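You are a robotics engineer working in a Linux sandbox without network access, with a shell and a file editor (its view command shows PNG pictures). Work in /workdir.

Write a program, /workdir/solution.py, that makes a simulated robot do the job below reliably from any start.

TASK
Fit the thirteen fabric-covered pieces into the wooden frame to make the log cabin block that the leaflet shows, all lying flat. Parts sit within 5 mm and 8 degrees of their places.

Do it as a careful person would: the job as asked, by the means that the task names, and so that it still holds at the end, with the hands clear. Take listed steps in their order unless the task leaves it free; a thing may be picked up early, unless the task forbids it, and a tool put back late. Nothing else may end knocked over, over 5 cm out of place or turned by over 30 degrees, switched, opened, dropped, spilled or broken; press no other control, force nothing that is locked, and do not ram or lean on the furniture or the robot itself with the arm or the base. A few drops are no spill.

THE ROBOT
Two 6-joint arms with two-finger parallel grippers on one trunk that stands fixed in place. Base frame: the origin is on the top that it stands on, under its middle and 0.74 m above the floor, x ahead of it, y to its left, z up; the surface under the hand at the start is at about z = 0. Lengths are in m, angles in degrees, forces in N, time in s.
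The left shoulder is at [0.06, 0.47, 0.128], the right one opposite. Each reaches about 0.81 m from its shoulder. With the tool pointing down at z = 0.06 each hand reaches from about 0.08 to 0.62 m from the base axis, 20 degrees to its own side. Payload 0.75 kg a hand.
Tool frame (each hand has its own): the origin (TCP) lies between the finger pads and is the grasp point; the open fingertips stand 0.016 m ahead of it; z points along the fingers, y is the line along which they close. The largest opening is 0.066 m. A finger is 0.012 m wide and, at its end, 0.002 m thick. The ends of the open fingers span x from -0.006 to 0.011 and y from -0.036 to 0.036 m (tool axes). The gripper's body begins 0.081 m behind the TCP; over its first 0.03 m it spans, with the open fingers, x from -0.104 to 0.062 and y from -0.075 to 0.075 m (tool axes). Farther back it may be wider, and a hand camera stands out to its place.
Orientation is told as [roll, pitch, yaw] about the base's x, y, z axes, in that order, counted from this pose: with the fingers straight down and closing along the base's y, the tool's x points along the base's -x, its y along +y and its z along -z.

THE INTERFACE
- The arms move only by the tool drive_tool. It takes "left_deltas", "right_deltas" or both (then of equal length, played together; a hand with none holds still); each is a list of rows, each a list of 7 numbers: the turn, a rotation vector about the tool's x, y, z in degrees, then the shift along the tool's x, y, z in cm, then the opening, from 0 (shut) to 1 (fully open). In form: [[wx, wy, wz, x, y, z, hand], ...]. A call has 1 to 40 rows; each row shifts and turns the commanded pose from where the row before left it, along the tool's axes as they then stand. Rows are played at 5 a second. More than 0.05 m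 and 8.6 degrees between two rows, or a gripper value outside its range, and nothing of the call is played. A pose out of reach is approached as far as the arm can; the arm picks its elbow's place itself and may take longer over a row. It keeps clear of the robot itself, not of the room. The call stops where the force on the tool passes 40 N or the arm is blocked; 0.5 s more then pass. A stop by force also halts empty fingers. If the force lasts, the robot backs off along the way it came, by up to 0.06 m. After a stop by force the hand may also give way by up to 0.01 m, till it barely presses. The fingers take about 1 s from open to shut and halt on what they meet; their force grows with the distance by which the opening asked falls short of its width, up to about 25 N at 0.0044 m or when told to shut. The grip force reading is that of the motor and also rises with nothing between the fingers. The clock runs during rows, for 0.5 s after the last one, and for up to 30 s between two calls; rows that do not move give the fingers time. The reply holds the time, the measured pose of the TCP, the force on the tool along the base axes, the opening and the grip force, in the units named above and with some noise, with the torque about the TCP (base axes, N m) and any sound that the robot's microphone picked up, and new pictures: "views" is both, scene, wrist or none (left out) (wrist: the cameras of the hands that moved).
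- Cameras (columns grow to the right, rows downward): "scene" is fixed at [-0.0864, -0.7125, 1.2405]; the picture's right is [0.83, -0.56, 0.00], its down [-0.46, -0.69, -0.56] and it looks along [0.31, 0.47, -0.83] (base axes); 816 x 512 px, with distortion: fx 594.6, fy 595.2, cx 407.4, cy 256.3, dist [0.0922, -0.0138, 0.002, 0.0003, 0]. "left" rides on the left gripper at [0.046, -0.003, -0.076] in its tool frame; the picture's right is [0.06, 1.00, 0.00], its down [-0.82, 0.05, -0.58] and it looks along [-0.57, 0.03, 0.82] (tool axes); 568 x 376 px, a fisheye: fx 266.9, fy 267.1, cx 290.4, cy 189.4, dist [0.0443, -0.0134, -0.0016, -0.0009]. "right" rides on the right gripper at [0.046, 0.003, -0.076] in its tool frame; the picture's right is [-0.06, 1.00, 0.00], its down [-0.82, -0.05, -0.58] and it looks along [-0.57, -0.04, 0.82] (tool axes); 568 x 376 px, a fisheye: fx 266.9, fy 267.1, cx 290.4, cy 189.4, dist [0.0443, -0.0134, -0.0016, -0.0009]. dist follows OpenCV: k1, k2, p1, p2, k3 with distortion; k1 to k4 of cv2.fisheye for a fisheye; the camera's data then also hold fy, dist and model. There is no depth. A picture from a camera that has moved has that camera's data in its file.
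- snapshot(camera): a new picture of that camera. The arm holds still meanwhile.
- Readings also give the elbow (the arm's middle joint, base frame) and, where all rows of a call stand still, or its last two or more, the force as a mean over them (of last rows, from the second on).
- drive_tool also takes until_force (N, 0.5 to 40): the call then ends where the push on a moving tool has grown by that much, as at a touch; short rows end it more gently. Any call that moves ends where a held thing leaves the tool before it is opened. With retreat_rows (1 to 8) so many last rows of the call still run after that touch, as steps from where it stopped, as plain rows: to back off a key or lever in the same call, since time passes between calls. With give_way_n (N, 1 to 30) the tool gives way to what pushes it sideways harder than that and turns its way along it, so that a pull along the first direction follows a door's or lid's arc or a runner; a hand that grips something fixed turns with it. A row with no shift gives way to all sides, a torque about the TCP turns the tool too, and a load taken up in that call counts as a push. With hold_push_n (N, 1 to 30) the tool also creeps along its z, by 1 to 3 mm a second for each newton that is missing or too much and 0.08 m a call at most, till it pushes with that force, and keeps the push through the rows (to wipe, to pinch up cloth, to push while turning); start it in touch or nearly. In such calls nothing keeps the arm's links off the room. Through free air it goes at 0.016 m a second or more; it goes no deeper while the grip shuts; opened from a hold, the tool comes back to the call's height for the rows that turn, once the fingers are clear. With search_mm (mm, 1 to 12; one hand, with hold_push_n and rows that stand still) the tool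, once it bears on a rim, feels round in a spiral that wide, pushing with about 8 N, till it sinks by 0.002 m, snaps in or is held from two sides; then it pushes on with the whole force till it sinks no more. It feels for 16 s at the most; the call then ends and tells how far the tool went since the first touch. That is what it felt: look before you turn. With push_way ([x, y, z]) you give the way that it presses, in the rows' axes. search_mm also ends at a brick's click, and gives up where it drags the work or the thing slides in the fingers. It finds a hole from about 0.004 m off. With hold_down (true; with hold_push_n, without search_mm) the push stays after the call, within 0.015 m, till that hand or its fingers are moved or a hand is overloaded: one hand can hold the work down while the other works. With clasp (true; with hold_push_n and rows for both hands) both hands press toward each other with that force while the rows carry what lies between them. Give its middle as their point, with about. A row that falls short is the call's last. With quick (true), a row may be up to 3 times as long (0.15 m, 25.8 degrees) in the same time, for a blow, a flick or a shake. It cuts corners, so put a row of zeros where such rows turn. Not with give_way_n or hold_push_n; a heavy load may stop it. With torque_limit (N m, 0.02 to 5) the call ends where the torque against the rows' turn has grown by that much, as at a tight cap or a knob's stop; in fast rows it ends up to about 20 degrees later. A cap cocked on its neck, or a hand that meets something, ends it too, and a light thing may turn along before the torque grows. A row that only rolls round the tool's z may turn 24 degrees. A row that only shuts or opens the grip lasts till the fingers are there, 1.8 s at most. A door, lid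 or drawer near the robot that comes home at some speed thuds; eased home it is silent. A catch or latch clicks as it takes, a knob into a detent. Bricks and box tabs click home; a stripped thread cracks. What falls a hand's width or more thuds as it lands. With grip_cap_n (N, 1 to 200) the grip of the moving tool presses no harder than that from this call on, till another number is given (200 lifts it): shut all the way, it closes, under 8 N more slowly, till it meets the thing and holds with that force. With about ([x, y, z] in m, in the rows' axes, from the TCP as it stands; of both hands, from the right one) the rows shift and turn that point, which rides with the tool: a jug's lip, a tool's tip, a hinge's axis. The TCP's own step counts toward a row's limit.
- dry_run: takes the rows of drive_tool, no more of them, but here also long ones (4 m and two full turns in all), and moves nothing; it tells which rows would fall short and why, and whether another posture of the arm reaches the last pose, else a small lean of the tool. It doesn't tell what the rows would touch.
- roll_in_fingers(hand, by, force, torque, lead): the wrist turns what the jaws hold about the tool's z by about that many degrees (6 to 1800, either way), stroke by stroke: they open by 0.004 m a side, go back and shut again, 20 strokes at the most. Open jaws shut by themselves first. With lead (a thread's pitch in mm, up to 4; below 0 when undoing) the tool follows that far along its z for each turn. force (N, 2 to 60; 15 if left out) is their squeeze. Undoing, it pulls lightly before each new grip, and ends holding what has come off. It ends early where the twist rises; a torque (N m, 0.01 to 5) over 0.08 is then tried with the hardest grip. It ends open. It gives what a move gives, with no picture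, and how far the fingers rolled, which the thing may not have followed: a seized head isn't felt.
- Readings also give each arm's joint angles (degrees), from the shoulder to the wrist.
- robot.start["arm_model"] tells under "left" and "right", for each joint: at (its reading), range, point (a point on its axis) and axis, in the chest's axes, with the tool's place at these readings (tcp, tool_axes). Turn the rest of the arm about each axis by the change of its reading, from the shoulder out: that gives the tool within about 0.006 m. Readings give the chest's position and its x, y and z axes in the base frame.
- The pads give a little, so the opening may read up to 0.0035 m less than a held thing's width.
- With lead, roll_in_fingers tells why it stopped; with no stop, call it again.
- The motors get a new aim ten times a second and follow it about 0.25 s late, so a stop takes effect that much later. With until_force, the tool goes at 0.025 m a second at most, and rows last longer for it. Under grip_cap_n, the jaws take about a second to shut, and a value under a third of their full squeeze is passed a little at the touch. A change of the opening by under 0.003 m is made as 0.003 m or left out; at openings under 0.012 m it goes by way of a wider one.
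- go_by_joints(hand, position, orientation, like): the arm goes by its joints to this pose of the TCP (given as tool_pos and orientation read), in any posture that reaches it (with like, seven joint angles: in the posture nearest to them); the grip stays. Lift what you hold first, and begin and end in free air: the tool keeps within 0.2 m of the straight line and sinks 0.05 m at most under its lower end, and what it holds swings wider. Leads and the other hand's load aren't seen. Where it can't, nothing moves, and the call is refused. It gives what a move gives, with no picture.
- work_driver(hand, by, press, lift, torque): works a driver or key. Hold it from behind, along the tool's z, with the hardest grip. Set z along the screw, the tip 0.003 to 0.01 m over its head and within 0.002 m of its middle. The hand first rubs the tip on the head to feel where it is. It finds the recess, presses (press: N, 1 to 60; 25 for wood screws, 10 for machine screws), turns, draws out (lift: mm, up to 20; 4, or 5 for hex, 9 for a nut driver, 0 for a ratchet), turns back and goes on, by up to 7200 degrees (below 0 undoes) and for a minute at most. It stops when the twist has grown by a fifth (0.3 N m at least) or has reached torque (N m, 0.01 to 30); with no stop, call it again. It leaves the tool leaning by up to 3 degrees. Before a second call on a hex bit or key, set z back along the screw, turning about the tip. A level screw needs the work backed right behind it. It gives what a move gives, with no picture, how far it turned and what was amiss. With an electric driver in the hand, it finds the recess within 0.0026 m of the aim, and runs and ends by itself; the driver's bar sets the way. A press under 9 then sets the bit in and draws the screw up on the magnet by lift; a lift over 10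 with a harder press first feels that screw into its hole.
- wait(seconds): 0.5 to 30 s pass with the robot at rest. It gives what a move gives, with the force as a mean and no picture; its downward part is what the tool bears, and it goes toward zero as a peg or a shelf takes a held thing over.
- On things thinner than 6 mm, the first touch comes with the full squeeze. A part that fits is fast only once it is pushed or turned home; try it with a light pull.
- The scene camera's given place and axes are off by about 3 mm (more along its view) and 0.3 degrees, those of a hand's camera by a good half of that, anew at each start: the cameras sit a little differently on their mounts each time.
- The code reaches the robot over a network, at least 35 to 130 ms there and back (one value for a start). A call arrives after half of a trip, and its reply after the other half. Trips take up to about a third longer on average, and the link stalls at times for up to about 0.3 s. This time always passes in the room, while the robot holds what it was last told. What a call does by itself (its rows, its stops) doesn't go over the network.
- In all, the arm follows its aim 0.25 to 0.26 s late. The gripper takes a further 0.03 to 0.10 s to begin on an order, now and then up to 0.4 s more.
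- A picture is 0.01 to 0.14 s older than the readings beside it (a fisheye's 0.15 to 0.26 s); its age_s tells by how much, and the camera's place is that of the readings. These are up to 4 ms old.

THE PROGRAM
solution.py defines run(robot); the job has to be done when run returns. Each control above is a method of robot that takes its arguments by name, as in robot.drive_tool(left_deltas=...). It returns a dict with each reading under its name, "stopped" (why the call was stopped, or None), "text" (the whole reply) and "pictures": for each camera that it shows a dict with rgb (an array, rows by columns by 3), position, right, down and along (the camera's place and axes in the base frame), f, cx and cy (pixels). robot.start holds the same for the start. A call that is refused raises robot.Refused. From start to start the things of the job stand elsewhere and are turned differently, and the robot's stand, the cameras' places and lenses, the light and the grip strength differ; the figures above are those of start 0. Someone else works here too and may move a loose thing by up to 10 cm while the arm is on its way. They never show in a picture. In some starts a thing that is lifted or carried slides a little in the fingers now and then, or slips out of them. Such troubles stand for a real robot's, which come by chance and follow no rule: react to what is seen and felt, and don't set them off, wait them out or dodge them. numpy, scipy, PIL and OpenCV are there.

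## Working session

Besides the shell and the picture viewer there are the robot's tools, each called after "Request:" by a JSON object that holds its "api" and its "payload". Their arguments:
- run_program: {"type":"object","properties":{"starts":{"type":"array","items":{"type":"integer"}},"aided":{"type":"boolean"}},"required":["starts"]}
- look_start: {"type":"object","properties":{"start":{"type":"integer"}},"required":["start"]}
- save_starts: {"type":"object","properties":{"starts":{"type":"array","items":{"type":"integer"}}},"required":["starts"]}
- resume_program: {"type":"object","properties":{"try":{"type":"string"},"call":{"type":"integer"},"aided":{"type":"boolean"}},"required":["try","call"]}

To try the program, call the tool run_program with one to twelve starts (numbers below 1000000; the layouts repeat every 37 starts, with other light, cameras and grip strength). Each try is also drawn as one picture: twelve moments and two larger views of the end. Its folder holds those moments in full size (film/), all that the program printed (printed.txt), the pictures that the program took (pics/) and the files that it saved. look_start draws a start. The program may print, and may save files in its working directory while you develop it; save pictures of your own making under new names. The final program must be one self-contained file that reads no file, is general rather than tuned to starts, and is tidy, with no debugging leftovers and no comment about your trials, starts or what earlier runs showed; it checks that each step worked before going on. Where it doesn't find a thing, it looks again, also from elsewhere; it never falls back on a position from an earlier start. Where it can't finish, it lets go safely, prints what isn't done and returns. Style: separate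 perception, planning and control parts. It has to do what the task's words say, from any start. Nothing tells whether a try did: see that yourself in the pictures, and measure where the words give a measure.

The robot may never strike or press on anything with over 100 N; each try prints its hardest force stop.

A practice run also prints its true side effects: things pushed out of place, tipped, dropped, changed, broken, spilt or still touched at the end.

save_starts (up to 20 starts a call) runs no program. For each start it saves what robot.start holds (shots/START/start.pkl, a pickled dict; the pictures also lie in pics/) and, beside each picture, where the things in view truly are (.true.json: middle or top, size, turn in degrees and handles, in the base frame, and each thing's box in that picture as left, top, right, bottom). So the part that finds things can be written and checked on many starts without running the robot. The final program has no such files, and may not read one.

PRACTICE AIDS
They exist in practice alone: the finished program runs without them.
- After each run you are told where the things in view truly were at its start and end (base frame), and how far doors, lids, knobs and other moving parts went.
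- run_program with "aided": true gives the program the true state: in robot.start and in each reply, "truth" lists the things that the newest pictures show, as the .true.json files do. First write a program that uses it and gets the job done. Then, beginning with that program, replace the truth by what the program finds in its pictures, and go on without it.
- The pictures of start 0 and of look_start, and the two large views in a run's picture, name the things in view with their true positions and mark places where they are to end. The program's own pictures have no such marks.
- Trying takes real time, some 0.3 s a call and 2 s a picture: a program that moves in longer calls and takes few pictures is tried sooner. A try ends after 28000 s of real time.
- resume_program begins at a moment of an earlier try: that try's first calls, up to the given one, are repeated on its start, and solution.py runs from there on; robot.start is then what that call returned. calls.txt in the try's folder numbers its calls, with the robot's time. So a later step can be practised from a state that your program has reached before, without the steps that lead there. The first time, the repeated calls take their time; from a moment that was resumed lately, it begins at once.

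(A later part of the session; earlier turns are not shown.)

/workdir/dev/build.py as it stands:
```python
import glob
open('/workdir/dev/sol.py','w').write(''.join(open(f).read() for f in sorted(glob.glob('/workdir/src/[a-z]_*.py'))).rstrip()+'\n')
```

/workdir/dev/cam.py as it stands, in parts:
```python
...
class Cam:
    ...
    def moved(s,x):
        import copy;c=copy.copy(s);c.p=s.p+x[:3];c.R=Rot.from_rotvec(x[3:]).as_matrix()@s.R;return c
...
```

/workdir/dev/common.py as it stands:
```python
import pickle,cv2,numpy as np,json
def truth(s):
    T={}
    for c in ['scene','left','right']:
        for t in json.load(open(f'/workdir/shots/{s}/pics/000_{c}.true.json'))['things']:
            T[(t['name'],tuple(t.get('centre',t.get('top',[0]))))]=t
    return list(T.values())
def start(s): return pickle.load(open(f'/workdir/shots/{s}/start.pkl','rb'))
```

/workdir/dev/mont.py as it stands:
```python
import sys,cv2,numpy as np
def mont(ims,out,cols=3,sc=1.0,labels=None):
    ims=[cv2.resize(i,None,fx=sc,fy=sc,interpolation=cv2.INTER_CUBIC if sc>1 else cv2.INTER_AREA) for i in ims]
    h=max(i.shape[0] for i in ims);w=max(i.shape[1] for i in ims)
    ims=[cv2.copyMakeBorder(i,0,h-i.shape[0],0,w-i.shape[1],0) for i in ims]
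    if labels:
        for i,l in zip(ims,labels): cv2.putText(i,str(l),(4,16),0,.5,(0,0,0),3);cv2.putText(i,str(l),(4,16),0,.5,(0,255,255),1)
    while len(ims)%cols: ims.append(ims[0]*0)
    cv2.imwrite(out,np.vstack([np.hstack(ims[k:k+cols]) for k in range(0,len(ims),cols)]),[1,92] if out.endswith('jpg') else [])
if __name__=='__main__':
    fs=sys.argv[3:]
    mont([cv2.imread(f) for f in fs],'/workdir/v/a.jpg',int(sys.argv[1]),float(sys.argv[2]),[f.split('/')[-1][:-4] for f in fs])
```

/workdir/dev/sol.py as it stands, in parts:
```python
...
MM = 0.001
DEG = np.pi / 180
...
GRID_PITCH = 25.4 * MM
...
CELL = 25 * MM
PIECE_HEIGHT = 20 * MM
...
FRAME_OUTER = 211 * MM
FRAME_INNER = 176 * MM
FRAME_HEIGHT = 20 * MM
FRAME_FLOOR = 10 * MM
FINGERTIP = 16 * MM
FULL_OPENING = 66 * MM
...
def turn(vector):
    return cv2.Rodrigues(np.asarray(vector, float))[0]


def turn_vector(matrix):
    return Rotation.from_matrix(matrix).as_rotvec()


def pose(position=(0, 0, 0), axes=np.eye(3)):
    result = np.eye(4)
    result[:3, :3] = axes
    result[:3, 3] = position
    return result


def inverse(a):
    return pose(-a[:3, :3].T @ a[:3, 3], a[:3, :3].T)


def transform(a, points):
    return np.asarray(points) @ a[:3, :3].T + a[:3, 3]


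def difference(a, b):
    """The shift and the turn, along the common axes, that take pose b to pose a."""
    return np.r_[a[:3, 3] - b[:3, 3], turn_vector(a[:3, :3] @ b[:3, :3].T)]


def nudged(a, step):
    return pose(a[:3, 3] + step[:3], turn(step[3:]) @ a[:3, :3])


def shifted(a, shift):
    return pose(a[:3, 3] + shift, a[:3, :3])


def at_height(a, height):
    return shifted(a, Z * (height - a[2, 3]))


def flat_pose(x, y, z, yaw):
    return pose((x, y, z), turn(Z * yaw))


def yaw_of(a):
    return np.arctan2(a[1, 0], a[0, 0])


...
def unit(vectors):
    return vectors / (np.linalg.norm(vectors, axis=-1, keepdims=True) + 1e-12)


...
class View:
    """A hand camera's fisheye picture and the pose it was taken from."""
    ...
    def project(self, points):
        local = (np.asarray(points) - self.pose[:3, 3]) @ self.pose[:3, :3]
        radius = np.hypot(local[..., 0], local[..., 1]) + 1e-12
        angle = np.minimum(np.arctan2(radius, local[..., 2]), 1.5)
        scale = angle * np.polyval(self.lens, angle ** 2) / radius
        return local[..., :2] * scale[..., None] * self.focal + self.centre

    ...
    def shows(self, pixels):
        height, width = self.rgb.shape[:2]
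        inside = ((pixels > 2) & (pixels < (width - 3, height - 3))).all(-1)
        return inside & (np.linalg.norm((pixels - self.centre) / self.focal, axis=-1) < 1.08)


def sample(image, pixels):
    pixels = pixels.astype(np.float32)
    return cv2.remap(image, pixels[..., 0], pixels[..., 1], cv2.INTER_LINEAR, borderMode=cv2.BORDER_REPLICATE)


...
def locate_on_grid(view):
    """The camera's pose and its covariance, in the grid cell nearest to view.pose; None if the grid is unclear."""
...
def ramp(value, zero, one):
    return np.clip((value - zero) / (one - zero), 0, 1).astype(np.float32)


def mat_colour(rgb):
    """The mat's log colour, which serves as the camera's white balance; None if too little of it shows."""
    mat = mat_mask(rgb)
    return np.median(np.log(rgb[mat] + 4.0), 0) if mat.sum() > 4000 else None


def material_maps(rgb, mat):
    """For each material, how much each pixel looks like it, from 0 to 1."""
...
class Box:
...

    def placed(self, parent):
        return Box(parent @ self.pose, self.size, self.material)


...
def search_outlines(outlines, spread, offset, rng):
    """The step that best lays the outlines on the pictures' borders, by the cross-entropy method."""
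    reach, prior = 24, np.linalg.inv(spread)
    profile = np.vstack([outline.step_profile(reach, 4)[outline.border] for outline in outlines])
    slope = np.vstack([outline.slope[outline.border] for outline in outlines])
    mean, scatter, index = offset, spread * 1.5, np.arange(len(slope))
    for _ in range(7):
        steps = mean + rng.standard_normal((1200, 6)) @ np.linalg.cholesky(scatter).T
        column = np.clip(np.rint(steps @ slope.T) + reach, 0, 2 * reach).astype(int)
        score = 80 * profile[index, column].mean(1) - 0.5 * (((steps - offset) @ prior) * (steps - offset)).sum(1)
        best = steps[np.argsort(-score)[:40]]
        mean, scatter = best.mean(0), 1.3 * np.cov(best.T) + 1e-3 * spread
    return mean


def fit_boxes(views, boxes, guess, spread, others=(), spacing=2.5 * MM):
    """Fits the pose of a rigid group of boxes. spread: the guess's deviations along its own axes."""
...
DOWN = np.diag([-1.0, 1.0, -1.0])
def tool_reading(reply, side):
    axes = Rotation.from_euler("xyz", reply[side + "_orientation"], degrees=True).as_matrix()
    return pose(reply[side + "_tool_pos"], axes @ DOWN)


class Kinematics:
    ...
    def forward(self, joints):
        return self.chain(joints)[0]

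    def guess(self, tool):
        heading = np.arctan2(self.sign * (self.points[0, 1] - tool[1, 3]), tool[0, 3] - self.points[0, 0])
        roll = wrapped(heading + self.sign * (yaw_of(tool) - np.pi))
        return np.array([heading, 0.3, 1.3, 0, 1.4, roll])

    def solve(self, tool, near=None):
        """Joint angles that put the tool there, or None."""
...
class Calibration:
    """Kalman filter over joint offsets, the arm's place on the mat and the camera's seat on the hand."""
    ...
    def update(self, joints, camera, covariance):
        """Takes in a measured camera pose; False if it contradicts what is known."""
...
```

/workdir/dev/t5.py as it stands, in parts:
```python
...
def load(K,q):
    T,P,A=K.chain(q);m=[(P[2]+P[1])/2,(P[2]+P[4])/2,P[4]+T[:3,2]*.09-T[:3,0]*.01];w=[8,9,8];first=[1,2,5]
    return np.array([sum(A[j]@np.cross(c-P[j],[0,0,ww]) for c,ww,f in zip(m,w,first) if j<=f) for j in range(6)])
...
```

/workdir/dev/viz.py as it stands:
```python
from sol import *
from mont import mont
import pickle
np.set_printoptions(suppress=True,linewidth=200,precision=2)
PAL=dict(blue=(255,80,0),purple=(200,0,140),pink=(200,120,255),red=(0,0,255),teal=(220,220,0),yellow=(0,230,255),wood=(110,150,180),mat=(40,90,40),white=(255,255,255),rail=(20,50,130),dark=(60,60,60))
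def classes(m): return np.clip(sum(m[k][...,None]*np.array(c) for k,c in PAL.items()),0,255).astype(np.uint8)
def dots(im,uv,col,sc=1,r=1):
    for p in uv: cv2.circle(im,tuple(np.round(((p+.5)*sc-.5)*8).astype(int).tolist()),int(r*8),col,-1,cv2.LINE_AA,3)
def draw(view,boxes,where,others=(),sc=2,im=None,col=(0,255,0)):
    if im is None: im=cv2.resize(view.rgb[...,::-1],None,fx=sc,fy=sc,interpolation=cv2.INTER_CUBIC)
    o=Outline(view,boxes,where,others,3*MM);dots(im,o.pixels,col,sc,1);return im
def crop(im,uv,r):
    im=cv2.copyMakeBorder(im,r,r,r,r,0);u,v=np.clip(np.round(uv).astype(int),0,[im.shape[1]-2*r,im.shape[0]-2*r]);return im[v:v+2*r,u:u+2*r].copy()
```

View /workdir/v/a.jpg

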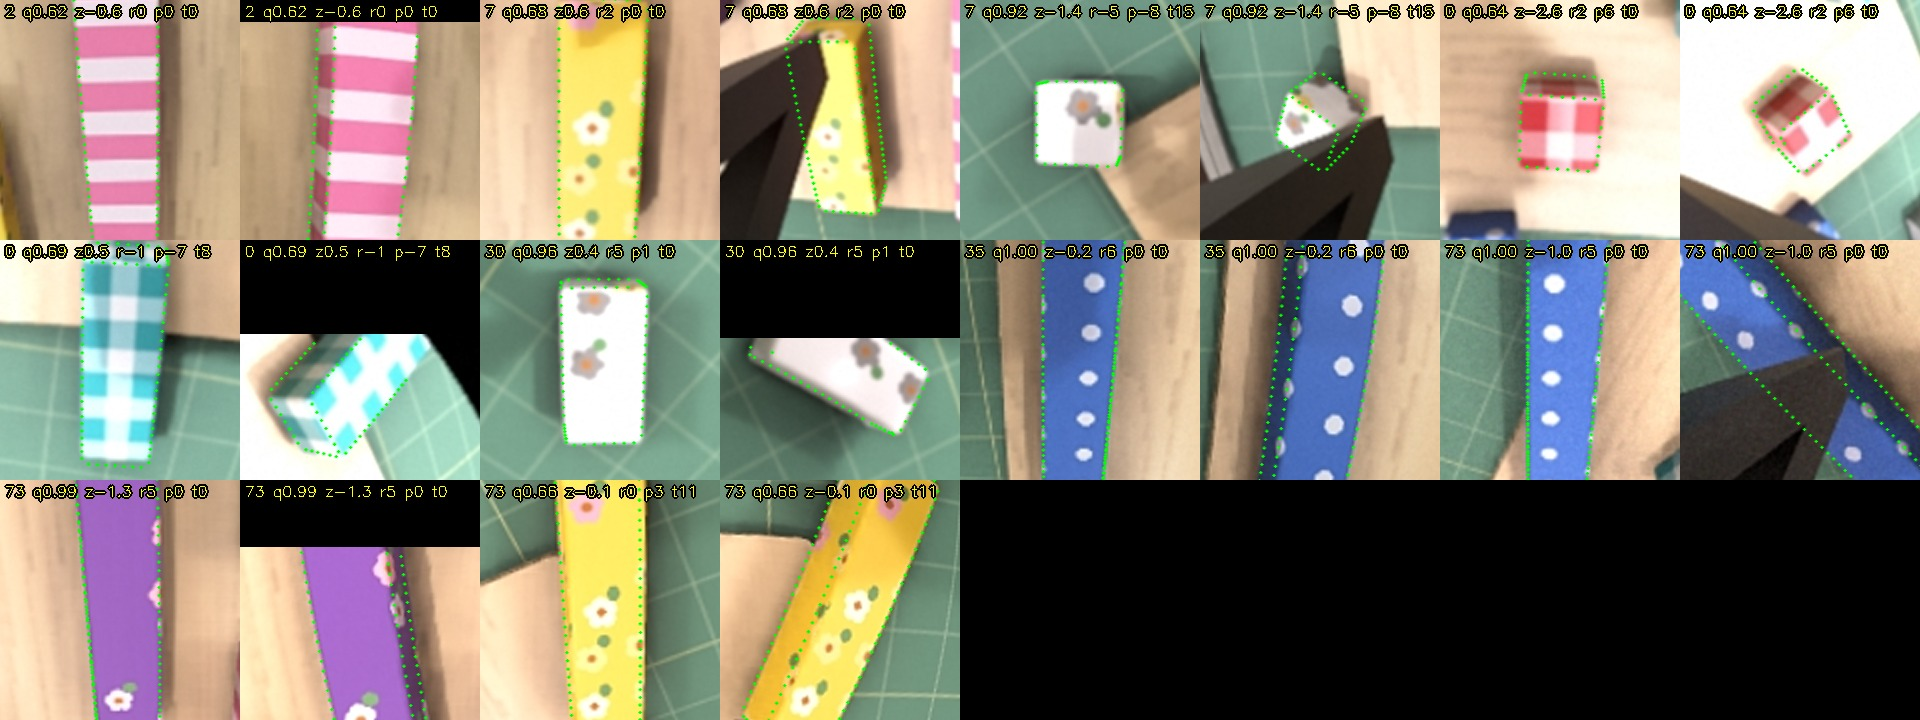

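```bash
cd /workdir/dev; cat > t6.py <<'E'
from viz import *
D=pickle.load(open('/workdir/v/views.pkl','rb'));ims=[]
for run in list(D):
    T,V=D.pop(run);t=[t for t in T if 'leaflet' in t['name']]
    if not t: continue
    t=t[0];side='right'
    off=np.median([(x['tool']-x['read'])[:3,3] for x in V if x['side']==side],0)*[1,1,0]
    vs=[e['view'] for e in V if e['side']==side and e['tag'] in('survey','start')]
    for v in vs:
        v.materials=m=material_maps(v.rgb,mat_colour(v.rgb))
    g=flat_pose(*(t['centre'][:2]+off[:2]),0,(t['yaw']+90)*DEG)@pose((-.0965,0,0),turn(Y*20*DEG))
    b=[Box(pose((0.001,0,.141)),np.array([.006,.42,.282]),'white')]
    f=fit_boxes(vs,b,g,[.008,.004,.001,.001,8*DEG,1*DEG],spacing=.006)
    print(run,t['size'],f.quality.round(2),(inverse(g)@f.pose)[:3,3]*1000,Rotation.from_matrix(f.pose[:3,:3]).as_euler('xyz',degrees=True),t['yaw']+90)
    if len(ims)<6: ims+=[draw(v,b,f.pose,sc=1.1) for v in vs[1:]]
mont(ims,'/workdir/v/a.jpg',3,1)
E
python3 t6.py
```

```text
007_start7 [0.42, 0.193, 0.265] 0.0 [ 1.79 -9.15  2.92] [ 0.21 28.57  4.56] 4.0
008_start40 [0.42, 0.193, 0.265] 0.0 [ 6.85 -8.3   2.28] [ 0.31 27.72  3.81] 3.0
008_start41 [0.42, 0.193, 0.265] 0.0 [ 4.6  -2.29  3.6 ] [-0.15 28.07  2.74] 3.0
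008_start6 [0.42, 0.193, 0.265] 0.0 [ 4.76 -9.43  3.11] [ 0.2  28.71  0.51] 0.0
008_start46 [0.42, 0.193, 0.265] 0.0 [ 1.69 -3.49  3.24] [-0.04 28.84  6.01] 6.0
008_start25 [0.42, 0.193, 0.265] 0.0 [5.91 2.02 1.85] [-0.29 30.83 -4.65] -4.0
008_start30 [0.42, 0.193, 0.265] 0.0 [1.61 0.31 2.59] [ 0.05 28.59 -2.86] -3.0
008_start35 [0.42, 0.193, 0.265] 0.0 [2.3  1.63 3.01] [ 0.16 29.23  6.42] 6.0
```

View /workdir/v/a.jpg

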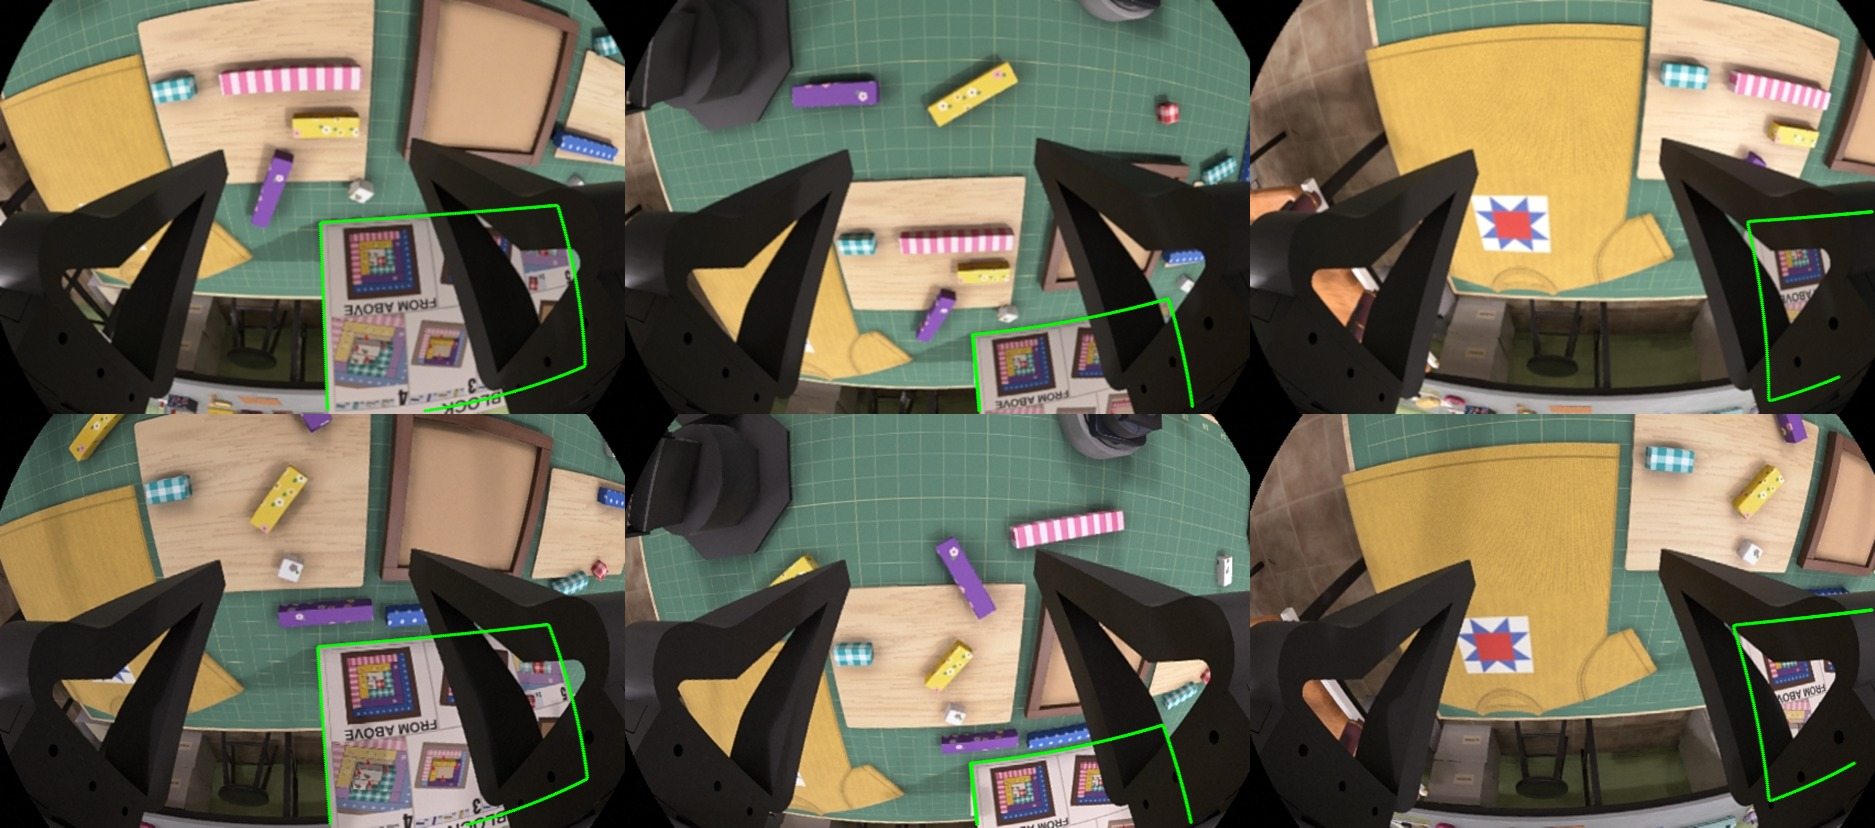

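```bash
cd /workdir
cd src; cat > f_plan.py <<'E'
# ---------------------------------------------------------------------------
# Planning
# ---------------------------------------------------------------------------

GRIP_DEPTH = 7.5 * MM
TRAVEL_HEIGHT = 82 * MM
STRAIGHT_ELBOW = 11 * DEG


def surface_points(low, high, spacing=18 * MM):
    ticks = [np.linspace(a, b, int((b - a) / spacing) + 2) for a, b in zip(low, high)]
    points = np.array(list(itertools.product(*ticks)))
    return points[(np.isclose(points, low) | np.isclose(points, high)).any(1)]


HAND_POINTS = np.vstack([
    surface_points((-0.006, -0.03, -0.02), (0.011, 0.03, 0.016)),
    surface_points((-0.015, -0.06, -0.08), (0.03, 0.06, -0.04)),
    surface_points((-0.04, -0.075, -0.13), (0.065, 0.075, -0.08)),
    surface_points((-0.115, -0.035, -0.17), (-0.04, 0.035, -0.08)),
    surface_points((-0.045, -0.045, -0.24), (0.045, 0.045, -0.13))])


def grip_pose(piece_pose, lean, depth=GRIP_DEPTH):
    """The tool's pose for gripping a piece across its width, leaning along its length."""
    tips = pose(Z * (PIECE_HEIGHT / 2 - depth), turn(Y * lean) @ DOWN)
    return piece_pose @ tips @ pose(-Z * FINGERTIP)


def turned_about(piece_pose, quarters):
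    return piece_pose @ pose(axes=turn(Z * quarters * np.pi / 2))


def without_roll(piece_pose):
    """The pose to which shutting fingers turn a piece that leans on its long edge."""
    along = piece_pose[:3, 0]
    across = unit(np.cross(Z, along))
    return pose(piece_pose[:3, 3], np.column_stack([along, across, np.cross(along, across)]))


def eased(count):
    return (1 - np.cos(np.linspace(0, np.pi, count + 1)[1:])) / 2


def line(start, end, fractions):
    step = difference(end, start)
    return [nudged(start, step * fraction) for fraction in fractions]


def slow_line(start, end, shift=1.5 * MM, angle=2 * DEG):
    step = difference(end, start)
    count = int(max(np.linalg.norm(step[:3]) / shift, np.linalg.norm(step[3:]) / angle)) + 1
    return line(start, end, np.arange(1, count + 1) / count)


def eased_line(start, end, shift=12 * MM):
    step = difference(end, start)
    return line(start, end, eased(int(max(np.linalg.norm(step[:3]) / shift, np.linalg.norm(step[3:]) / (3.5 * DEG))) + 2))


class Reach:
    """Judges poses and lays out routes for one arm among the known obstacles."""

    def __init__(self, calibration, obstacles):
        self.calibration, self.kinematics, self.obstacles = calibration, calibration.kinematics, obstacles

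    def clearance(self, tool, load=None):
        points = transform(tool, HAND_POINTS if load is None else np.vstack([HAND_POINTS, load]))
        return min((box.distance(points).min() for box in self.obstacles), default=1.0)

    def cost(self, tool, load=None, near=None, margin=12 * MM):
        """How awkward a pose is; infinite where it is out of reach or too near an obstacle."""
        clearance = self.clearance(tool, load)
        joints = self.calibration.joints(tool, near) if clearance >= margin else None
        if joints is None:
            return np.inf
        limits, bend = self.kinematics.limits, joints[2] - STRAIGHT_ELBOW
        if bend < 15 * DEG or (joints < limits[:, 0] + 4 * DEG).any() or (joints > limits[:, 1] - 4 * DEG).any():
            return np.inf
        return float(ramp(bend, 40 * DEG, 15 * DEG) + ramp(clearance, 35 * MM, 12 * MM)
                     + 0.5 * ramp(abs(joints[5]), 130 * DEG, 175 * DEG))

    def arc(self, start, end, inward, upward):
        """Poses along a swing about the shoulder that bulges inward and upward by so much."""
        shoulder, sign = self.kinematics.points[0], self.kinematics.sign
        places = np.array([start[:3, 3], end[:3, 3]]) - shoulder
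        radius, heading = np.hypot(places[:, 0], places[:, 1]), np.arctan2(places[:, 1], places[:, 0])
        roll = [self.kinematics.guess(tool)[5] for tool in (start, end)]
        yaw = yaw_of(start) + np.array([0, sign * (roll[1] - roll[0]) + heading[1] - heading[0]])
        leans = [turn_vector(turn(-Z * angle) @ tool[:3, :3] @ DOWN @ turn(Z * np.pi)) for angle, tool in zip(yaw, (start, end))]
        length = np.linalg.norm([np.ptp(radius), np.ptp(heading) * radius.max(), np.ptp(places[:, 2])]) + abs(inward) + upward
        count = int(max(length / (22 * MM), (np.ptp(yaw) + np.linalg.norm(leans[1] - leans[0])) / (4.5 * DEG))) + 3
        poses = []
        for fraction in eased(count):
            mix, bulge = np.array([1 - fraction, fraction]), np.sin(np.pi * fraction)
            place = turn(Z * (mix @ heading)) @ X * (mix @ radius - inward * bulge) + Z * (mix @ places[:, 2] + upward * bulge)
            poses.append(pose(shoulder + place, turn(Z * (mix @ yaw)) @ turn(mix @ leans) @ turn(Z * np.pi) @ DOWN))
        return poses

    def routes(self, start, end, load=None):
        """Clear routes between two poses, the most direct first."""
        margin = min(12 * MM, self.clearance(start, load) - MM, self.clearance(end, load) - MM)
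        for upward, inward in itertools.product((0, 0.08), (0, 0.03, 0.06, -0.05, 0.1, 0.15, -0.1, 0.2)):
            poses = self.arc(start, end, inward, upward)
            if all(self.cost(tool, load, margin=margin) < np.inf for tool in poses[2:-1:2]):
                yield poses


def insertion_poses(piece, slot):
    """The held piece's poses from above its place until it is level inside it.

    One end dips in, short of its wall, is pushed against that wall, and keeps
    pushing while the other end comes down. The centre square dips a corner.
    """
    length, low_rim, high_rim = piece.cells * CELL, piece.rims[0], piece.rims[1]
    rise = max(0.0, high_rim - low_rim + 7 * MM)
    pitch = np.arcsin(rise / length)
    roll = pitch if piece.enclosed else 0.0
    corner = np.array([length, CELL, -PIECE_HEIGHT]) / 2

    def posed(along, outward, height, tilt):
        place = transform(slot, corner + (along, outward, 0))
        axes = slot[:3, :3] @ turn(np.array([-roll, pitch, 0]) * tilt)
        return pose(np.r_[place[:2], height], axes) @ pose(-corner)

    back, dip = -3.5 * MM, 3.5 * MM
    outward = (1.5 * MM, 2.5 * MM) if piece.enclosed else (-2 * MM, -0.5 * MM)
    return [posed(back, back, FRAME_FLOOR + PIECE_HEIGHT + 7 * MM, 1),
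            posed(back, back, low_rim - dip, 1),
            posed(1.2 * MM, outward[0], low_rim - dip, 1),
            posed(2.2 * MM, outward[1], min(low_rim, high_rim) - dip - MM, 0)]


E
cat > d_block.py <<'E'
# ---------------------------------------------------------------------------
# Perception: the frame, the leaflet and the pieces
# ---------------------------------------------------------------------------

@dataclass(eq=False)
class Piece:
    """A piece of the block. Its slot's x runs along it toward the piece before it; its y points outward."""

    fabric: str
    cells: int
    slot: np.ndarray
    rims: tuple
    outer_rim: float
    enclosed: bool = False
    pose: np.ndarray = None
    fitted: bool = False

    def __str__(self):
        return f"{self.fabric} {self.cells}-cell piece"

    @property
    def box(self):
        """Its visible shape, without the rounding of its edges."""
        return Box(np.eye(4), np.array([self.cells * CELL - MM, CELL - MM, PIECE_HEIGHT]), self.fabric)

    @property
    def slot_box(self):
        return Box(self.slot, np.array([self.cells * CELL, CELL, PIECE_HEIGHT]), self.fabric)


def log_cabin():
    """The leaflet's block in its order: three rings from the outside in (far, left, near, right), then the centre."""
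    top, middle = FRAME_FLOOR + PIECE_HEIGHT, FRAME_FLOOR + PIECE_HEIGHT / 2
    pieces = []
    for ring, fabrics in zip((3, 2, 1), (("blue", "pink"), ("purple", "yellow"), ("teal", "white"))):
        wall = FRAME_HEIGHT if ring == 3 else top
        for side, (shorter, along, rims) in enumerate(((0, 0, (wall, wall)), (1, -0.5, (top, wall)),
                                                       (1, -0.5, (top, wall)), (2, 0, (top, top)))):
            slot = flat_pose(0, 0, middle, (side - 1) * np.pi / 2) @ pose((along * CELL, ring * CELL, 0))
            pieces.append(Piece(fabrics[side // 2], 2 * ring + 1 - shorter, slot, rims, wall))
    return pieces + [Piece("red", 1, flat_pose(0, 0, middle, -np.pi / 2), (top, top), top, enclosed=True)]


def frame_boxes():
    rail = np.array([(FRAME_OUTER - FRAME_INNER) / 2, FRAME_OUTER, FRAME_HEIGHT])
    middle = pose(((FRAME_OUTER + FRAME_INNER) / 4, 0, FRAME_HEIGHT / 2))
    floor = Box(pose(Z * FRAME_FLOOR / 2), np.array([FRAME_INNER, FRAME_INNER, FRAME_FLOOR]), "wood")
    return [floor] + [Box(flat_pose(0, 0, 0, side * np.pi / 2) @ middle, rail, "rail") for side in range(4)]


LEAFLET_SIZE = np.array([0.004, 0.42, 0.297])
LEAFLET_PANEL = Box(pose(axes=turn(Y * 28 * DEG)) @ pose(Z * LEAFLET_SIZE[2] / 2), LEAFLET_SIZE, "white")
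LEAFLET_STAND = Box(pose((0.135, 0, 0.06)), np.array([0.12, 0.42, 0.12]), "white")


E
python3 - <<'E'
s=open('c_colour.py').read()
s=s.replace('''    def placed(self, parent):''','''    def distance(self, points):
        outside = np.abs(transform(inverse(self.pose), points)) - self.size / 2
        return np.linalg.norm(np.maximum(outside, 0), axis=-1) + np.minimum(outside.max(-1), 0)

    def placed(self, parent):''')
open('c_colour.py','w').write(s)
E
cat > g_arm.py <<'E'
# ---------------------------------------------------------------------------
# Control: one arm
# ---------------------------------------------------------------------------

class Blocked(Exception):
    """A move could not be made or was stopped."""


class Friction:
    """Learns how far each joint trails its command: a sag, plus friction against the way it last moved."""

    def __init__(self):
        self.state = np.array([[0, 0.2], [0.4, 0.6], [0, 0.6], [0, 0.2], [0, 0.25], [0, 0.25]]) * DEG
        self.covariance = np.tile(np.diag([0.4 * DEG, 0.12 * DEG]) ** 2, (6, 1, 1))

    def lag(self, way):
        return self.state[:, 0] + self.state[:, 1] * way

    def learn(self, way, lag, travel):
        self.covariance += np.diag([0.02 * DEG + min(0.01 * travel, 0.2 * DEG), 0.01 * DEG]) ** 2
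        slope = np.c_[np.ones(6), way]
        spread = np.einsum("jab,jb->ja", self.covariance, slope)
        noise = 0.05 * DEG + min(0.01 * travel, 0.15 * DEG)
        gain = spread / ((spread * slope).sum(1, keepdims=True) + noise ** 2)
        self.state += gain * (lag - self.lag(way))[:, None]
        self.covariance -= gain[:, :, None] * spread[:, None, :]


class Arm:
    def __init__(self, robot, side, obstacles):
        self.robot, self.side = robot, side
        self.kinematics = Kinematics(robot.start, side)
        self.aim = tool_reading(robot.start, side)
        self.calibration = Calibration(self.kinematics, inverse(self.aim) @ View(robot.start["pictures"][side]).pose)
        self.reach = Reach(self.calibration, obstacles)
        self.friction = Friction()
        self.way = np.zeros(6)
        self.opening = FULL_OPENING
        self.mat = None
        self.read(robot.start)

    def read(self, reply):
        self.reading = tool_reading(reply, self.side)
        joints = np.array(reply[self.side + "_joint angles"])[Kinematics.JOINTS] * DEG
        solved = self.kinematics.solve(self.reading, joints)
        self.joints = joints if solved is None else solved
        self.gap = reply[self.side + "_finger_gap"]

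    @property
    def tool(self):
        return self.calibration.tool(self.joints)

    def develop(self, picture):
        """The view of a picture just taken; it also refines the calibration."""
        view = View(picture)
        view.pose = self.tool @ self.calibration.mount
        located = locate_on_grid(view)
        view.on_grid = located is not None and self.calibration.update(self.joints, *located)
        view.pose = self.tool @ self.calibration.mount
        mat = mat_colour(view.rgb) if view.on_grid or self.mat is None else None
        self.mat = self.mat if mat is None else mat
        view.materials = material_maps(view.rgb, self.mat)
        return view

    def look(self):
        return self.develop(self.robot.snapshot(camera=self.side)["pictures"][self.side])

    def rows(self, path):
        """Rows that lead the joints through these true poses in spite of their lag, the last aim, and the joints' ways."""
        rows, aim, way, joints, anchor = [], self.aim, self.way, self.joints, self.joints
        for tool in path:
            joints = self.calibration.joints(tool, joints)
            if joints is None:
                raise Blocked("out of reach")
            moves = np.abs(joints - anchor) > 0.04 * DEG
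            way, anchor = np.where(moves, np.sign(joints - anchor), way), np.where(moves, joints, anchor)
            target = self.kinematics.forward(joints + self.friction.lag(way))
            step = difference(target, aim)
            parts = int(max(np.linalg.norm(step[:3]) / (48 * MM), np.linalg.norm(step[3:]) / (8.3 * DEG))) + 1
            for target in line(aim, target, np.arange(1, parts + 1) / parts):
                local = inverse(aim) @ target
                rows.append([*(turn_vector(local[:3, :3]) / DEG).tolist(), *(local[:3, 3] * 100).tolist(),
                             float(self.opening / FULL_OPENING)])
                aim = target
        return rows, aim, way

    def can_follow(self, path):
        """Asks the robot whether it would meet itself or fall short on this path."""
        thinned = path[::-1][::len(path) // 12 + 1][::-1]
        try:
            rows = self.rows(thinned)[0]
            return len(rows) > 40 or "short" not in self.robot.dry_run(**{self.side + "_deltas": rows})["text"]
        except (Blocked, self.robot.Refused):
            return False

    def play(self, rows):
        for first in range(0, len(rows), 40):
            reply = self.robot.drive_tool(**{self.side + "_deltas": rows[first:first + 40]})
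            self.read(reply)
            if reply["stopped"] or "short" in reply["text"] or "out of reach" in reply["text"]:
                self.aim, self.way = self.reading, np.zeros(6)
                raise Blocked(reply["stopped"] or "fell short")

    def still_rows(self, count):
        return [[0.0] * 6 + [float(self.opening / FULL_OPENING)]] * count

    def follow(self, path, rest=1, touching=False):
        before = self.joints
        rows, self.aim, self.way = self.rows(path)
        self.play(rows + self.still_rows(rest))
        aimed = self.kinematics.solve(self.aim, self.joints)
        if aimed is not None and not touching:
            self.friction.learn(self.way, aimed - self.joints, np.abs(self.joints - before).max())

    def move(self, tool, rest=1, touching=False):
        self.follow(eased_line(self.tool, tool), rest, touching)

    def travel(self, tool, load=None):
        for path in itertools.islice(self.reach.routes(self.tool, tool, load), 6):
            if self.can_follow(path):
                return self.follow(path)
        raise Blocked("no clear route")

    def settle(self, tool, shift=0.6 * MM, angle=0.3 * DEG, tries=5):
        """Corrects the pose in free air until it is that near; returns whether it is."""
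        for attempt in range(tries + 1):
            miss = difference(tool, self.tool)
            if np.linalg.norm(miss[:3] * (1, 1, 0.7)) < shift and np.linalg.norm(miss[3:] * (0.7, 0.7, 1)) < angle:
                return True
            if attempt < tries:
                self.follow(line(self.tool, tool, (0.5, 0.85, 1)), rest=0)
        return False

    def set_opening(self, opening):
        self.opening = opening
        self.play(self.still_rows(1))


E
cat > h_job.py <<'E'
# ---------------------------------------------------------------------------
# Control: the job
# ---------------------------------------------------------------------------

def note(*args, **kw):
    pass


class Job:
    def __init__(self, robot):
        self.robot = robot
        self.obstacles = [Box(pose(Z * 0.1), np.array([0.08, 0.08, 0.2]), "")]
        self.arms = [Arm(robot, side, self.obstacles) for side in ("left", "right")]
        self.pieces = log_cabin()
        self.frame = None

    def block_boxes(self):
        return frame_boxes() + [piece.slot_box for piece in self.pieces if piece.fitted]

    def track_frame(self, view, others=(), spread=5 * MM):
        fit = fit_boxes([view], self.block_boxes(), self.frame, [spread, spread, 0.2 * MM, 0.1 * DEG, 0.1 * DEG, spread * 6], others, 5 * MM)
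        note("frame", view=view, fit=fit, boxes=self.block_boxes(), others=others, guess=self.frame)
        if fit.quality > 0.4:
            self.frame = flat_pose(*fit.pose[:2, 3], 0, yaw_of(fit.pose))
        return fit

    def park(self, arm):
        goal = pose((0.3, 0.45 * arm.kinematics.sign, 0.16), DOWN)
        if np.linalg.norm(goal[:3, 3] - arm.tool[:3, 3]) > 0.05:
            arm.travel(goal)

    def plans(self, piece):
        plans = []
        slot = self.frame @ piece.slot
        for arm, lean in itertools.product(self.arms, np.array([0, 8, -8, 16, -16, 24, -24]) * DEG):
            picks = []
            for quarters in range(0, 4, 1 if piece.cells == 1 else 2):
                tool = grip_pose(turned_about(without_roll(piece.pose), quarters), lean)
                picks.append((max(arm.reach.cost(tool), arm.reach.cost(at_height(tool, TRAVEL_HEIGHT))), quarters))
            places = []
            for quarters in (0, 2):
                tools = [grip_pose(turned_about(p, quarters), lean) for p in insertion_poses(piece, slot)]
                places.append((max(arm.reach.cost(t) for t in (at_height(tools[-1], TRAVEL_HEIGHT), tools[0], tools[-1])), quarters))
            for (a, pick), (b, place) in itertools.product(picks, places):
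                if a < np.inf:
                    plans.append((a + min(b, 10) + abs(lean) / (12 * DEG), arm, lean, pick, place if b < np.inf else None))
        return sorted(plans, key=lambda plan: plan[0])

    def hold(self, arm, piece, view, guess):
        fit = fit_boxes([view], [piece.box], guess, [3 * MM, 1.5 * MM, 2 * MM, 0.4 * DEG, 4 * DEG, 1 * DEG])
        note("held", view=view, fit=fit, boxes=[piece.box], guess=guess, tool=arm.tool)
        return fit

    def pick(self, arm, piece, lean, quarters):
        piece.pose = turned_about(piece.pose, quarters)
        above = at_height(grip_pose(without_roll(piece.pose), lean), TRAVEL_HEIGHT)
        aside = min((shifted(above, above[:3, 1] * way * 0.04) for way in (1, -1)), key=arm.reach.cost)
        arm.opening = FULL_OPENING
        arm.travel(aside)
        views = [arm.look()]
        arm.move(above)
        views.append(arm.look())
        fit = fit_boxes(views, [piece.box], piece.pose, np.r_[5 * MM, 5 * MM, 3 * MM, np.array([7, min(8, 16 / piece.cells), 5]) * DEG])
        note("piece", view=views[1], views=views, fit=fit, boxes=[piece.box], guess=piece.pose)
        piece.pose = without_roll(fit.pose)
        tool = grip_pose(piece.pose, lean)
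        arm.opening = CELL + 10 * MM
        arm.move(shifted(tool, Z * 16 * MM))
        arm.settle(shifted(tool, Z * 16 * MM), 1.5 * MM, 1 * DEG)
        arm.move(tool, rest=0)
        arm.settle(tool, 1.2 * MM, 1 * DEG, 2)
        note("at grip", miss=difference(arm.tool, tool))
        arm.set_opening(0)
        note("shut", gap=arm.gap, miss=difference(arm.tool, tool))
        held = inverse(arm.tool) @ piece.pose
        along = unit(held[:3, 0] * (1, 0, 1))
        held = pose(held[:3, 3] * (1, 0, 1), np.column_stack([along, Y, np.cross(along, Y)]))
        arm.move(at_height(tool, TRAVEL_HEIGHT))
        fit = self.hold(arm, piece, arm.look(), arm.tool @ held)
        return inverse(arm.tool) @ fit.pose

    def insert(self, arm, piece, held, quarters):
        def tools():
            return [turned_about(p, quarters) @ inverse(held) for p in insertion_poses(piece, self.frame @ piece.slot)]

        load = transform(held, surface_points(-piece.box.size / 2, piece.box.size / 2))
        arm.travel(at_height(tools()[0], TRAVEL_HEIGHT), load)
        for _ in range(2):
            view = arm.look()
            fit = self.hold(arm, piece, view, arm.tool @ held)
            held = inverse(arm.tool) @ fit.pose
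            self.track_frame(view, [piece.box.placed(fit.pose)])
            arm.move(tools()[0])
            ok = arm.settle(tools()[0])
            note("settled", ok=ok, miss=difference(arm.tool, tools()[0]))
        steps = tools()
        tips = transform(steps[-1], [[-6 * MM, 0, FINGERTIP], [6 * MM, 0, FINGERTIP]])[:, 2].min()
        bottom = (steps[-1] @ held)[2, 3] - PIECE_HEIGHT / 2
        sink = min(tips - piece.outer_rim - 1.5 * MM, bottom - FRAME_FLOOR - MM)
        outward = (self.frame @ piece.slot)[:3, 1] * (0 if piece.enclosed else 2 * MM)
        steps.append(shifted(steps[-1], outward - Z * sink))
        for k, (start, end) in enumerate(zip(steps, steps[1:])):
            arm.follow(slow_line(start, end), rest=1, touching=k > 0)
            note("step", k=k, miss=difference(arm.tool, end), axes=(self.frame @ piece.slot)[:3, :3], arm=arm)
        arm.set_opening(CELL + 5 * MM)
        arm.opening = FULL_OPENING * 0.6
        arm.move(at_height(arm.tool, TRAVEL_HEIGHT))
        arm.set_opening(FULL_OPENING)
        piece.fitted = True
        view = arm.look()
        self.track_frame(view)
        others = [box.placed(self.frame) for box in frame_boxes() + [p.slot_box for p in self.pieces if p.fitted and p is not piece]]
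        fit = fit_boxes([view], [piece.box], self.frame @ piece.slot, [1.5 * MM, 2 * MM, 2 * MM, 3 * DEG, 3 * DEG, 2 * DEG], others)
        note("placed", view=view, fit=fit, boxes=[piece.box], guess=self.frame @ piece.slot, others=others)

    def stage(self, arm, piece, held):
        goal = flat_pose(0.125, 0.1 * arm.kinematics.sign * 0, PIECE_HEIGHT / 2 + MM, np.pi / 2)
        tool = min((turned_about(goal, q) @ inverse(held) for q in (0, 2)), key=arm.reach.cost)
        arm.travel(at_height(tool, TRAVEL_HEIGHT))
        arm.move(tool)
        arm.set_opening(CELL + 10 * MM)
        arm.move(at_height(tool, TRAVEL_HEIGHT))
        piece.pose = goal

    def fit_piece(self, piece):
        for _ in range(2):
            cost, arm, lean, pick, place = self.plans(piece)[0]
            note("plan", piece=str(piece), cost=cost, side=arm.side, lean=lean / DEG, place=place)
            for other in self.arms:
                if other is not arm:
                    self.park(other)
            held = self.pick(arm, piece, lean, pick)
            if place is not None:
                return self.insert(arm, piece, held, place)
            self.stage(arm, piece, held)
E
cd ../dev; python3 build.py
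cat > rec.py <<'E'
"""Recording proxy and offline replay."""
import pickle,numpy as np,cv2,zlib
def pack(r):
    r=dict(r)
    if r.get('pictures'):
        r['pictures']={k:{**p,'rgb':cv2.imencode('.png',np.ascontiguousarray(p['rgb']))[1]} for k,p in r['pictures'].items()}
    return r
def unpack(r):
    r=dict(r)
    if r.get('pictures'):
        r['pictures']={k:{**p,'rgb':cv2.imdecode(p['rgb'],1)} for k,p in r['pictures'].items()}
    return r
class Rec:
    def __init__(s,robot):
        s.robot=robot;s.start=robot.start;s.Refused=robot.Refused;s.f=open('log.pkl','wb');pickle.dump(('start',{},pack(s.start)),s.f);s.n=0;s.last=s.start
    def __getattr__(s,name):
        def call(**kw):
            s.n+=1
            try: r=getattr(s.robot,name)(**kw)
            except s.Refused as e:
                pickle.dump((name,kw,str(e)),s.f);s.f.flush();raise
            pickle.dump((name,kw,pack(r)),s.f);s.f.flush()
            if 'clock' in r: s.last=r
            if r.get('truth'): s.truth=r['truth']
            return r
        return call
def calls(run):
    with open(f'/workdir/runs/{run}/log.pkl','rb') as f:
        while True:
            try: yield pickle.load(f)
            except EOFError: return
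class End(BaseException): pass
class Replay:
    class Refused(Exception): pass
    def __init__(s,run):
        s.it=calls(run);s.start=unpack(next(s.it)[2]);s.n=0;s.last=s.start
    def __getattr__(s,name):
        def call(**kw):
            s.n+=1
            try: n,k,r=next(s.it)
            except StopIteration: raise End('log ends')
            if n!=name: raise End(f'diverged at {s.n}: {name} vs {n}')
            if isinstance(r,str): raise s.Refused(r)
            if 'clock' in r: s.last=r
            if r.get('truth'): s.truth=r['truth']
            return unpack(r)
        return call
E
cat > exp1.py <<'E'
import sol,traceback
from viz import *
from common import truth
def fmt(d): return '[%5.1f %5.1f %5.1f | %5.2f %5.2f %5.2f]'%(*d[:3]/MM,*d[3:]/DEG)
def run(robot,count=13,shots=True):
    log=open('notes.txt','w');job=Job(robot)
    def note(tag,**k):
        s='%d t%.0f %s'%(robot.n,robot.last['clock'],tag)
        if 'fit' in k:
            f=k['fit'];A=np.kron(np.eye(2),k['guess'][:3,:3]);s+=' q%.2f n%d g%d '%(f.quality,f.points,k['view'].on_grid)+fmt(A.T@difference(f.pose,k['guess']))
            if 'tool' in k: h=inverse(k['tool'])@f.pose;s+=' in hand '+fmt(np.r_[h[:3,3],turn_vector(h[:3,:3]@DOWN)])
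            cv2.imwrite('n%03d_%s.jpg'%(robot.n,tag),draw(k['view'],k['boxes'],f.pose,k.get('others',())))
        else:
            if 'axes' in k: A=np.kron(np.eye(2),k.pop('axes'));k['miss']=A.T@k['miss'];arm=k.pop('arm');k['F']=np.round(A[:3,:3].T@robot.last[arm.side+'_force'])
            s+=' '+' '.join(fmt(v) if n=='miss' else '%s=%s'%(n,v) for n,v in k.items())
            if tag=='step' and shots and k['k']>0:
                v=View(robot.snapshot(camera=arm.side)['pictures'][arm.side]);cv2.imwrite('n%03d_step%d.jpg'%(robot.n,k['k']),v.rgb[...,::-1])
        print(s,file=log,flush=True)
    sol.note=note
    T={}
    def see(t):
        for x in t:
            if 'centre' in x and not any(x['name']==y['name'] and np.linalg.norm(np.subtract(x['centre'],y['centre']))<.01 for y in T.values()): T[len(T)]=x
    see(robot.start['truth']);views=[]
    for arm in job.arms:
        views.append(arm.develop(robot.start['pictures'][arm.side]))
        for x,y in [(.3,.16),(.17,.2),(.3,.45)]:
            arm.travel(pose((x,y*arm.kinematics.sign,.24),DOWN));views.append(arm.look());see(robot.truth)
    a,b=job.arms;off=[(x.tool-x.reading)[:3,3]*[1,1,0] for x in job.arms];k=np.round((off[0]-off[1])/GRID_PITCH)*GRID_PITCH
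    b.calibration.state[6:9]+=k;off=(off[0]+off[1]+k)/2
    for v in views[4:]: v.pose=shifted(v.pose,k)
    t=[t for t in T.values() if 'frame' in t['name']][0];job.frame=flat_pose(*(t['centre']+off)[:2],0,(t['yaw']+90)*DEG)
    job.track_frame(views[1]);job.track_frame(views[5]);off=(job.frame[:3,3]-t['centre'])*[1,1,0]
    t=[t for t in T.values() if 'leaflet' in t['name']][0];L=flat_pose(*(t['centre']+off)[:2],0,(t['yaw']+90)*DEG)@pose((-.0965,0,0))
    job.obstacles+=[LEAFLET_PANEL.placed(L),LEAFLET_STAND.placed(L)]
    for p in job.pieces:
        best=0
        for t in T.values():
            if 'fabric' in t['name'] and round(t['size'][0]/CELL)==p.cells:
                g=flat_pose(*(t['centre']+off),t['yaw']*DEG);P=transform(g,[[x*p.cells*.008,y*.006,.01] for x in np.linspace(-1,1,9) for y in(-1,0,1)])
                s=max(sample(v.materials[p.fabric],v.project(P)[None]).mean()*v.shows(v.project(P)).all() for v in views)
                if p.fabric=='white': s-=2*max(sample(v.materials[m],v.project(P)[None]).mean()*v.shows(v.project(P)).all() for v in views for m in('red','teal'))
                if s>best: best=s;p.pose=g
    for p in job.pieces[:count]:
        try:
            if p.pose is None: print('unseen',p);continue
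            job.fit_piece(p)
        except Blocked as e:
            print(p,'blocked',e,robot.last['text'][:300]);break
    for arm in job.arms: job.park(arm)
E
cat > ../solution.py <<'E'
import sys; sys.path.insert(0,'/workdir/dev')
import rec,exp1
def run(robot): exp1.run(rec.Rec(robot),4)
E
cat > t7.py <<'E'
from viz import *
from common import *
st=start(0)
for side in('left','right'):
    K=Kinematics(st,side);C=Calibration(K,np.eye(4));R=Reach(C,[]);print(K.limits.T/DEG)
    a=tool_reading(st,side);b=grip_pose(flat_pose(.3,.1*K.sign,.06,2.),.2)
    P=next(R.routes(a,b));print(len(P),difference(P[-1],b),difference(P[0],a));print(np.array([C.joints(p) for p in P[::5]])/DEG)
for p in log_cabin(): print(p,p.slot[:3,3]*1000,yaw_of(p.slot)/DEG,p.rims)
E
python3 t7.py
```

```text
[[-175. -104.    2. -175. -105. -175.]
 [ 175.   70.  178.  175.  126.  175.]]
30 [ 0. -0.  0. -0. -0. -0.] [-0.   -0.   -0.   -0.    0.    0.01]
[[ 50.95  11.31  73.95   0.05  96.07  50.93]
 [ 50.96  11.89  75.97   1.21  93.83  61.64]
 [ 50.89  12.57  81.15   3.92  87.37  84.41]
 [ 51.35  12.55  89.14   6.5   76.01 113.01]
 [ 53.17  12.56  96.96   6.28  63.19 141.56]
 [ 55.43  13.3  101.4    3.51  54.68 163.24]]
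[[-175. -104.    2. -175. -105. -175.]
 [ 175.   70.  178.  175.  126.  175.]]
30 [-0. -0.  0. -0. -0. -0.] [-0.    0.   -0.    0.    0.    0.01]
[[ 51.92  15.8   72.24   0.2   93.26  51.06]
 [ 52.21  16.44  73.68   0.66  91.88  40.77]
 [ 53.26  18.51  75.8    0.72  89.75  18.84]
 [ 55.57  21.64  77.72  -1.33  87.29  -7.85]
 [ 58.6   24.13  80.31  -5.19  83.37 -31.58]
 [ 60.89  25.21  83.09  -8.47  79.11 -46.68]]
blue 7-cell piece [75.  0. 20.] -90.0 (0.02, 0.02)
blue 6-cell piece [-12.5  75.   20. ] 0.0 (0.03, 0.02)
pink 6-cell piece [-75.  -12.5  20. ] 90.0 (0.03, 0.02)
pink 5-cell piece [ -0. -75.  20.] 180.0 (0.03, 0.03)
purple 5-cell piece [50.  0. 20.] -90.0 (0.03, 0.03)
purple 4-cell piece [-12.5  50.   20. ] 0.0 (0.03, 0.03)
yellow 4-cell piece [-50.  -12.5  20. ] 90.0 (0.03, 0.03)
yellow 3-cell piece [ -0. -50.  20.] 180.0 (0.03, 0.03)
teal 3-cell piece [25.  0. 20.] -90.0 (0.03, 0.03)
teal 2-cell piece [-12.5  25.   20. ] 0.0 (0.03, 0.03)
white 2-cell piece [-25.  -12.5  20. ] 90.0 (0.03, 0.03)
white 1-cell piece [ -0. -25.  20.] 180.0 (0.03, 0.03)
red 1-cell piece [ 0.  0. 20.] -90.0 (0.03, 0.03)
```

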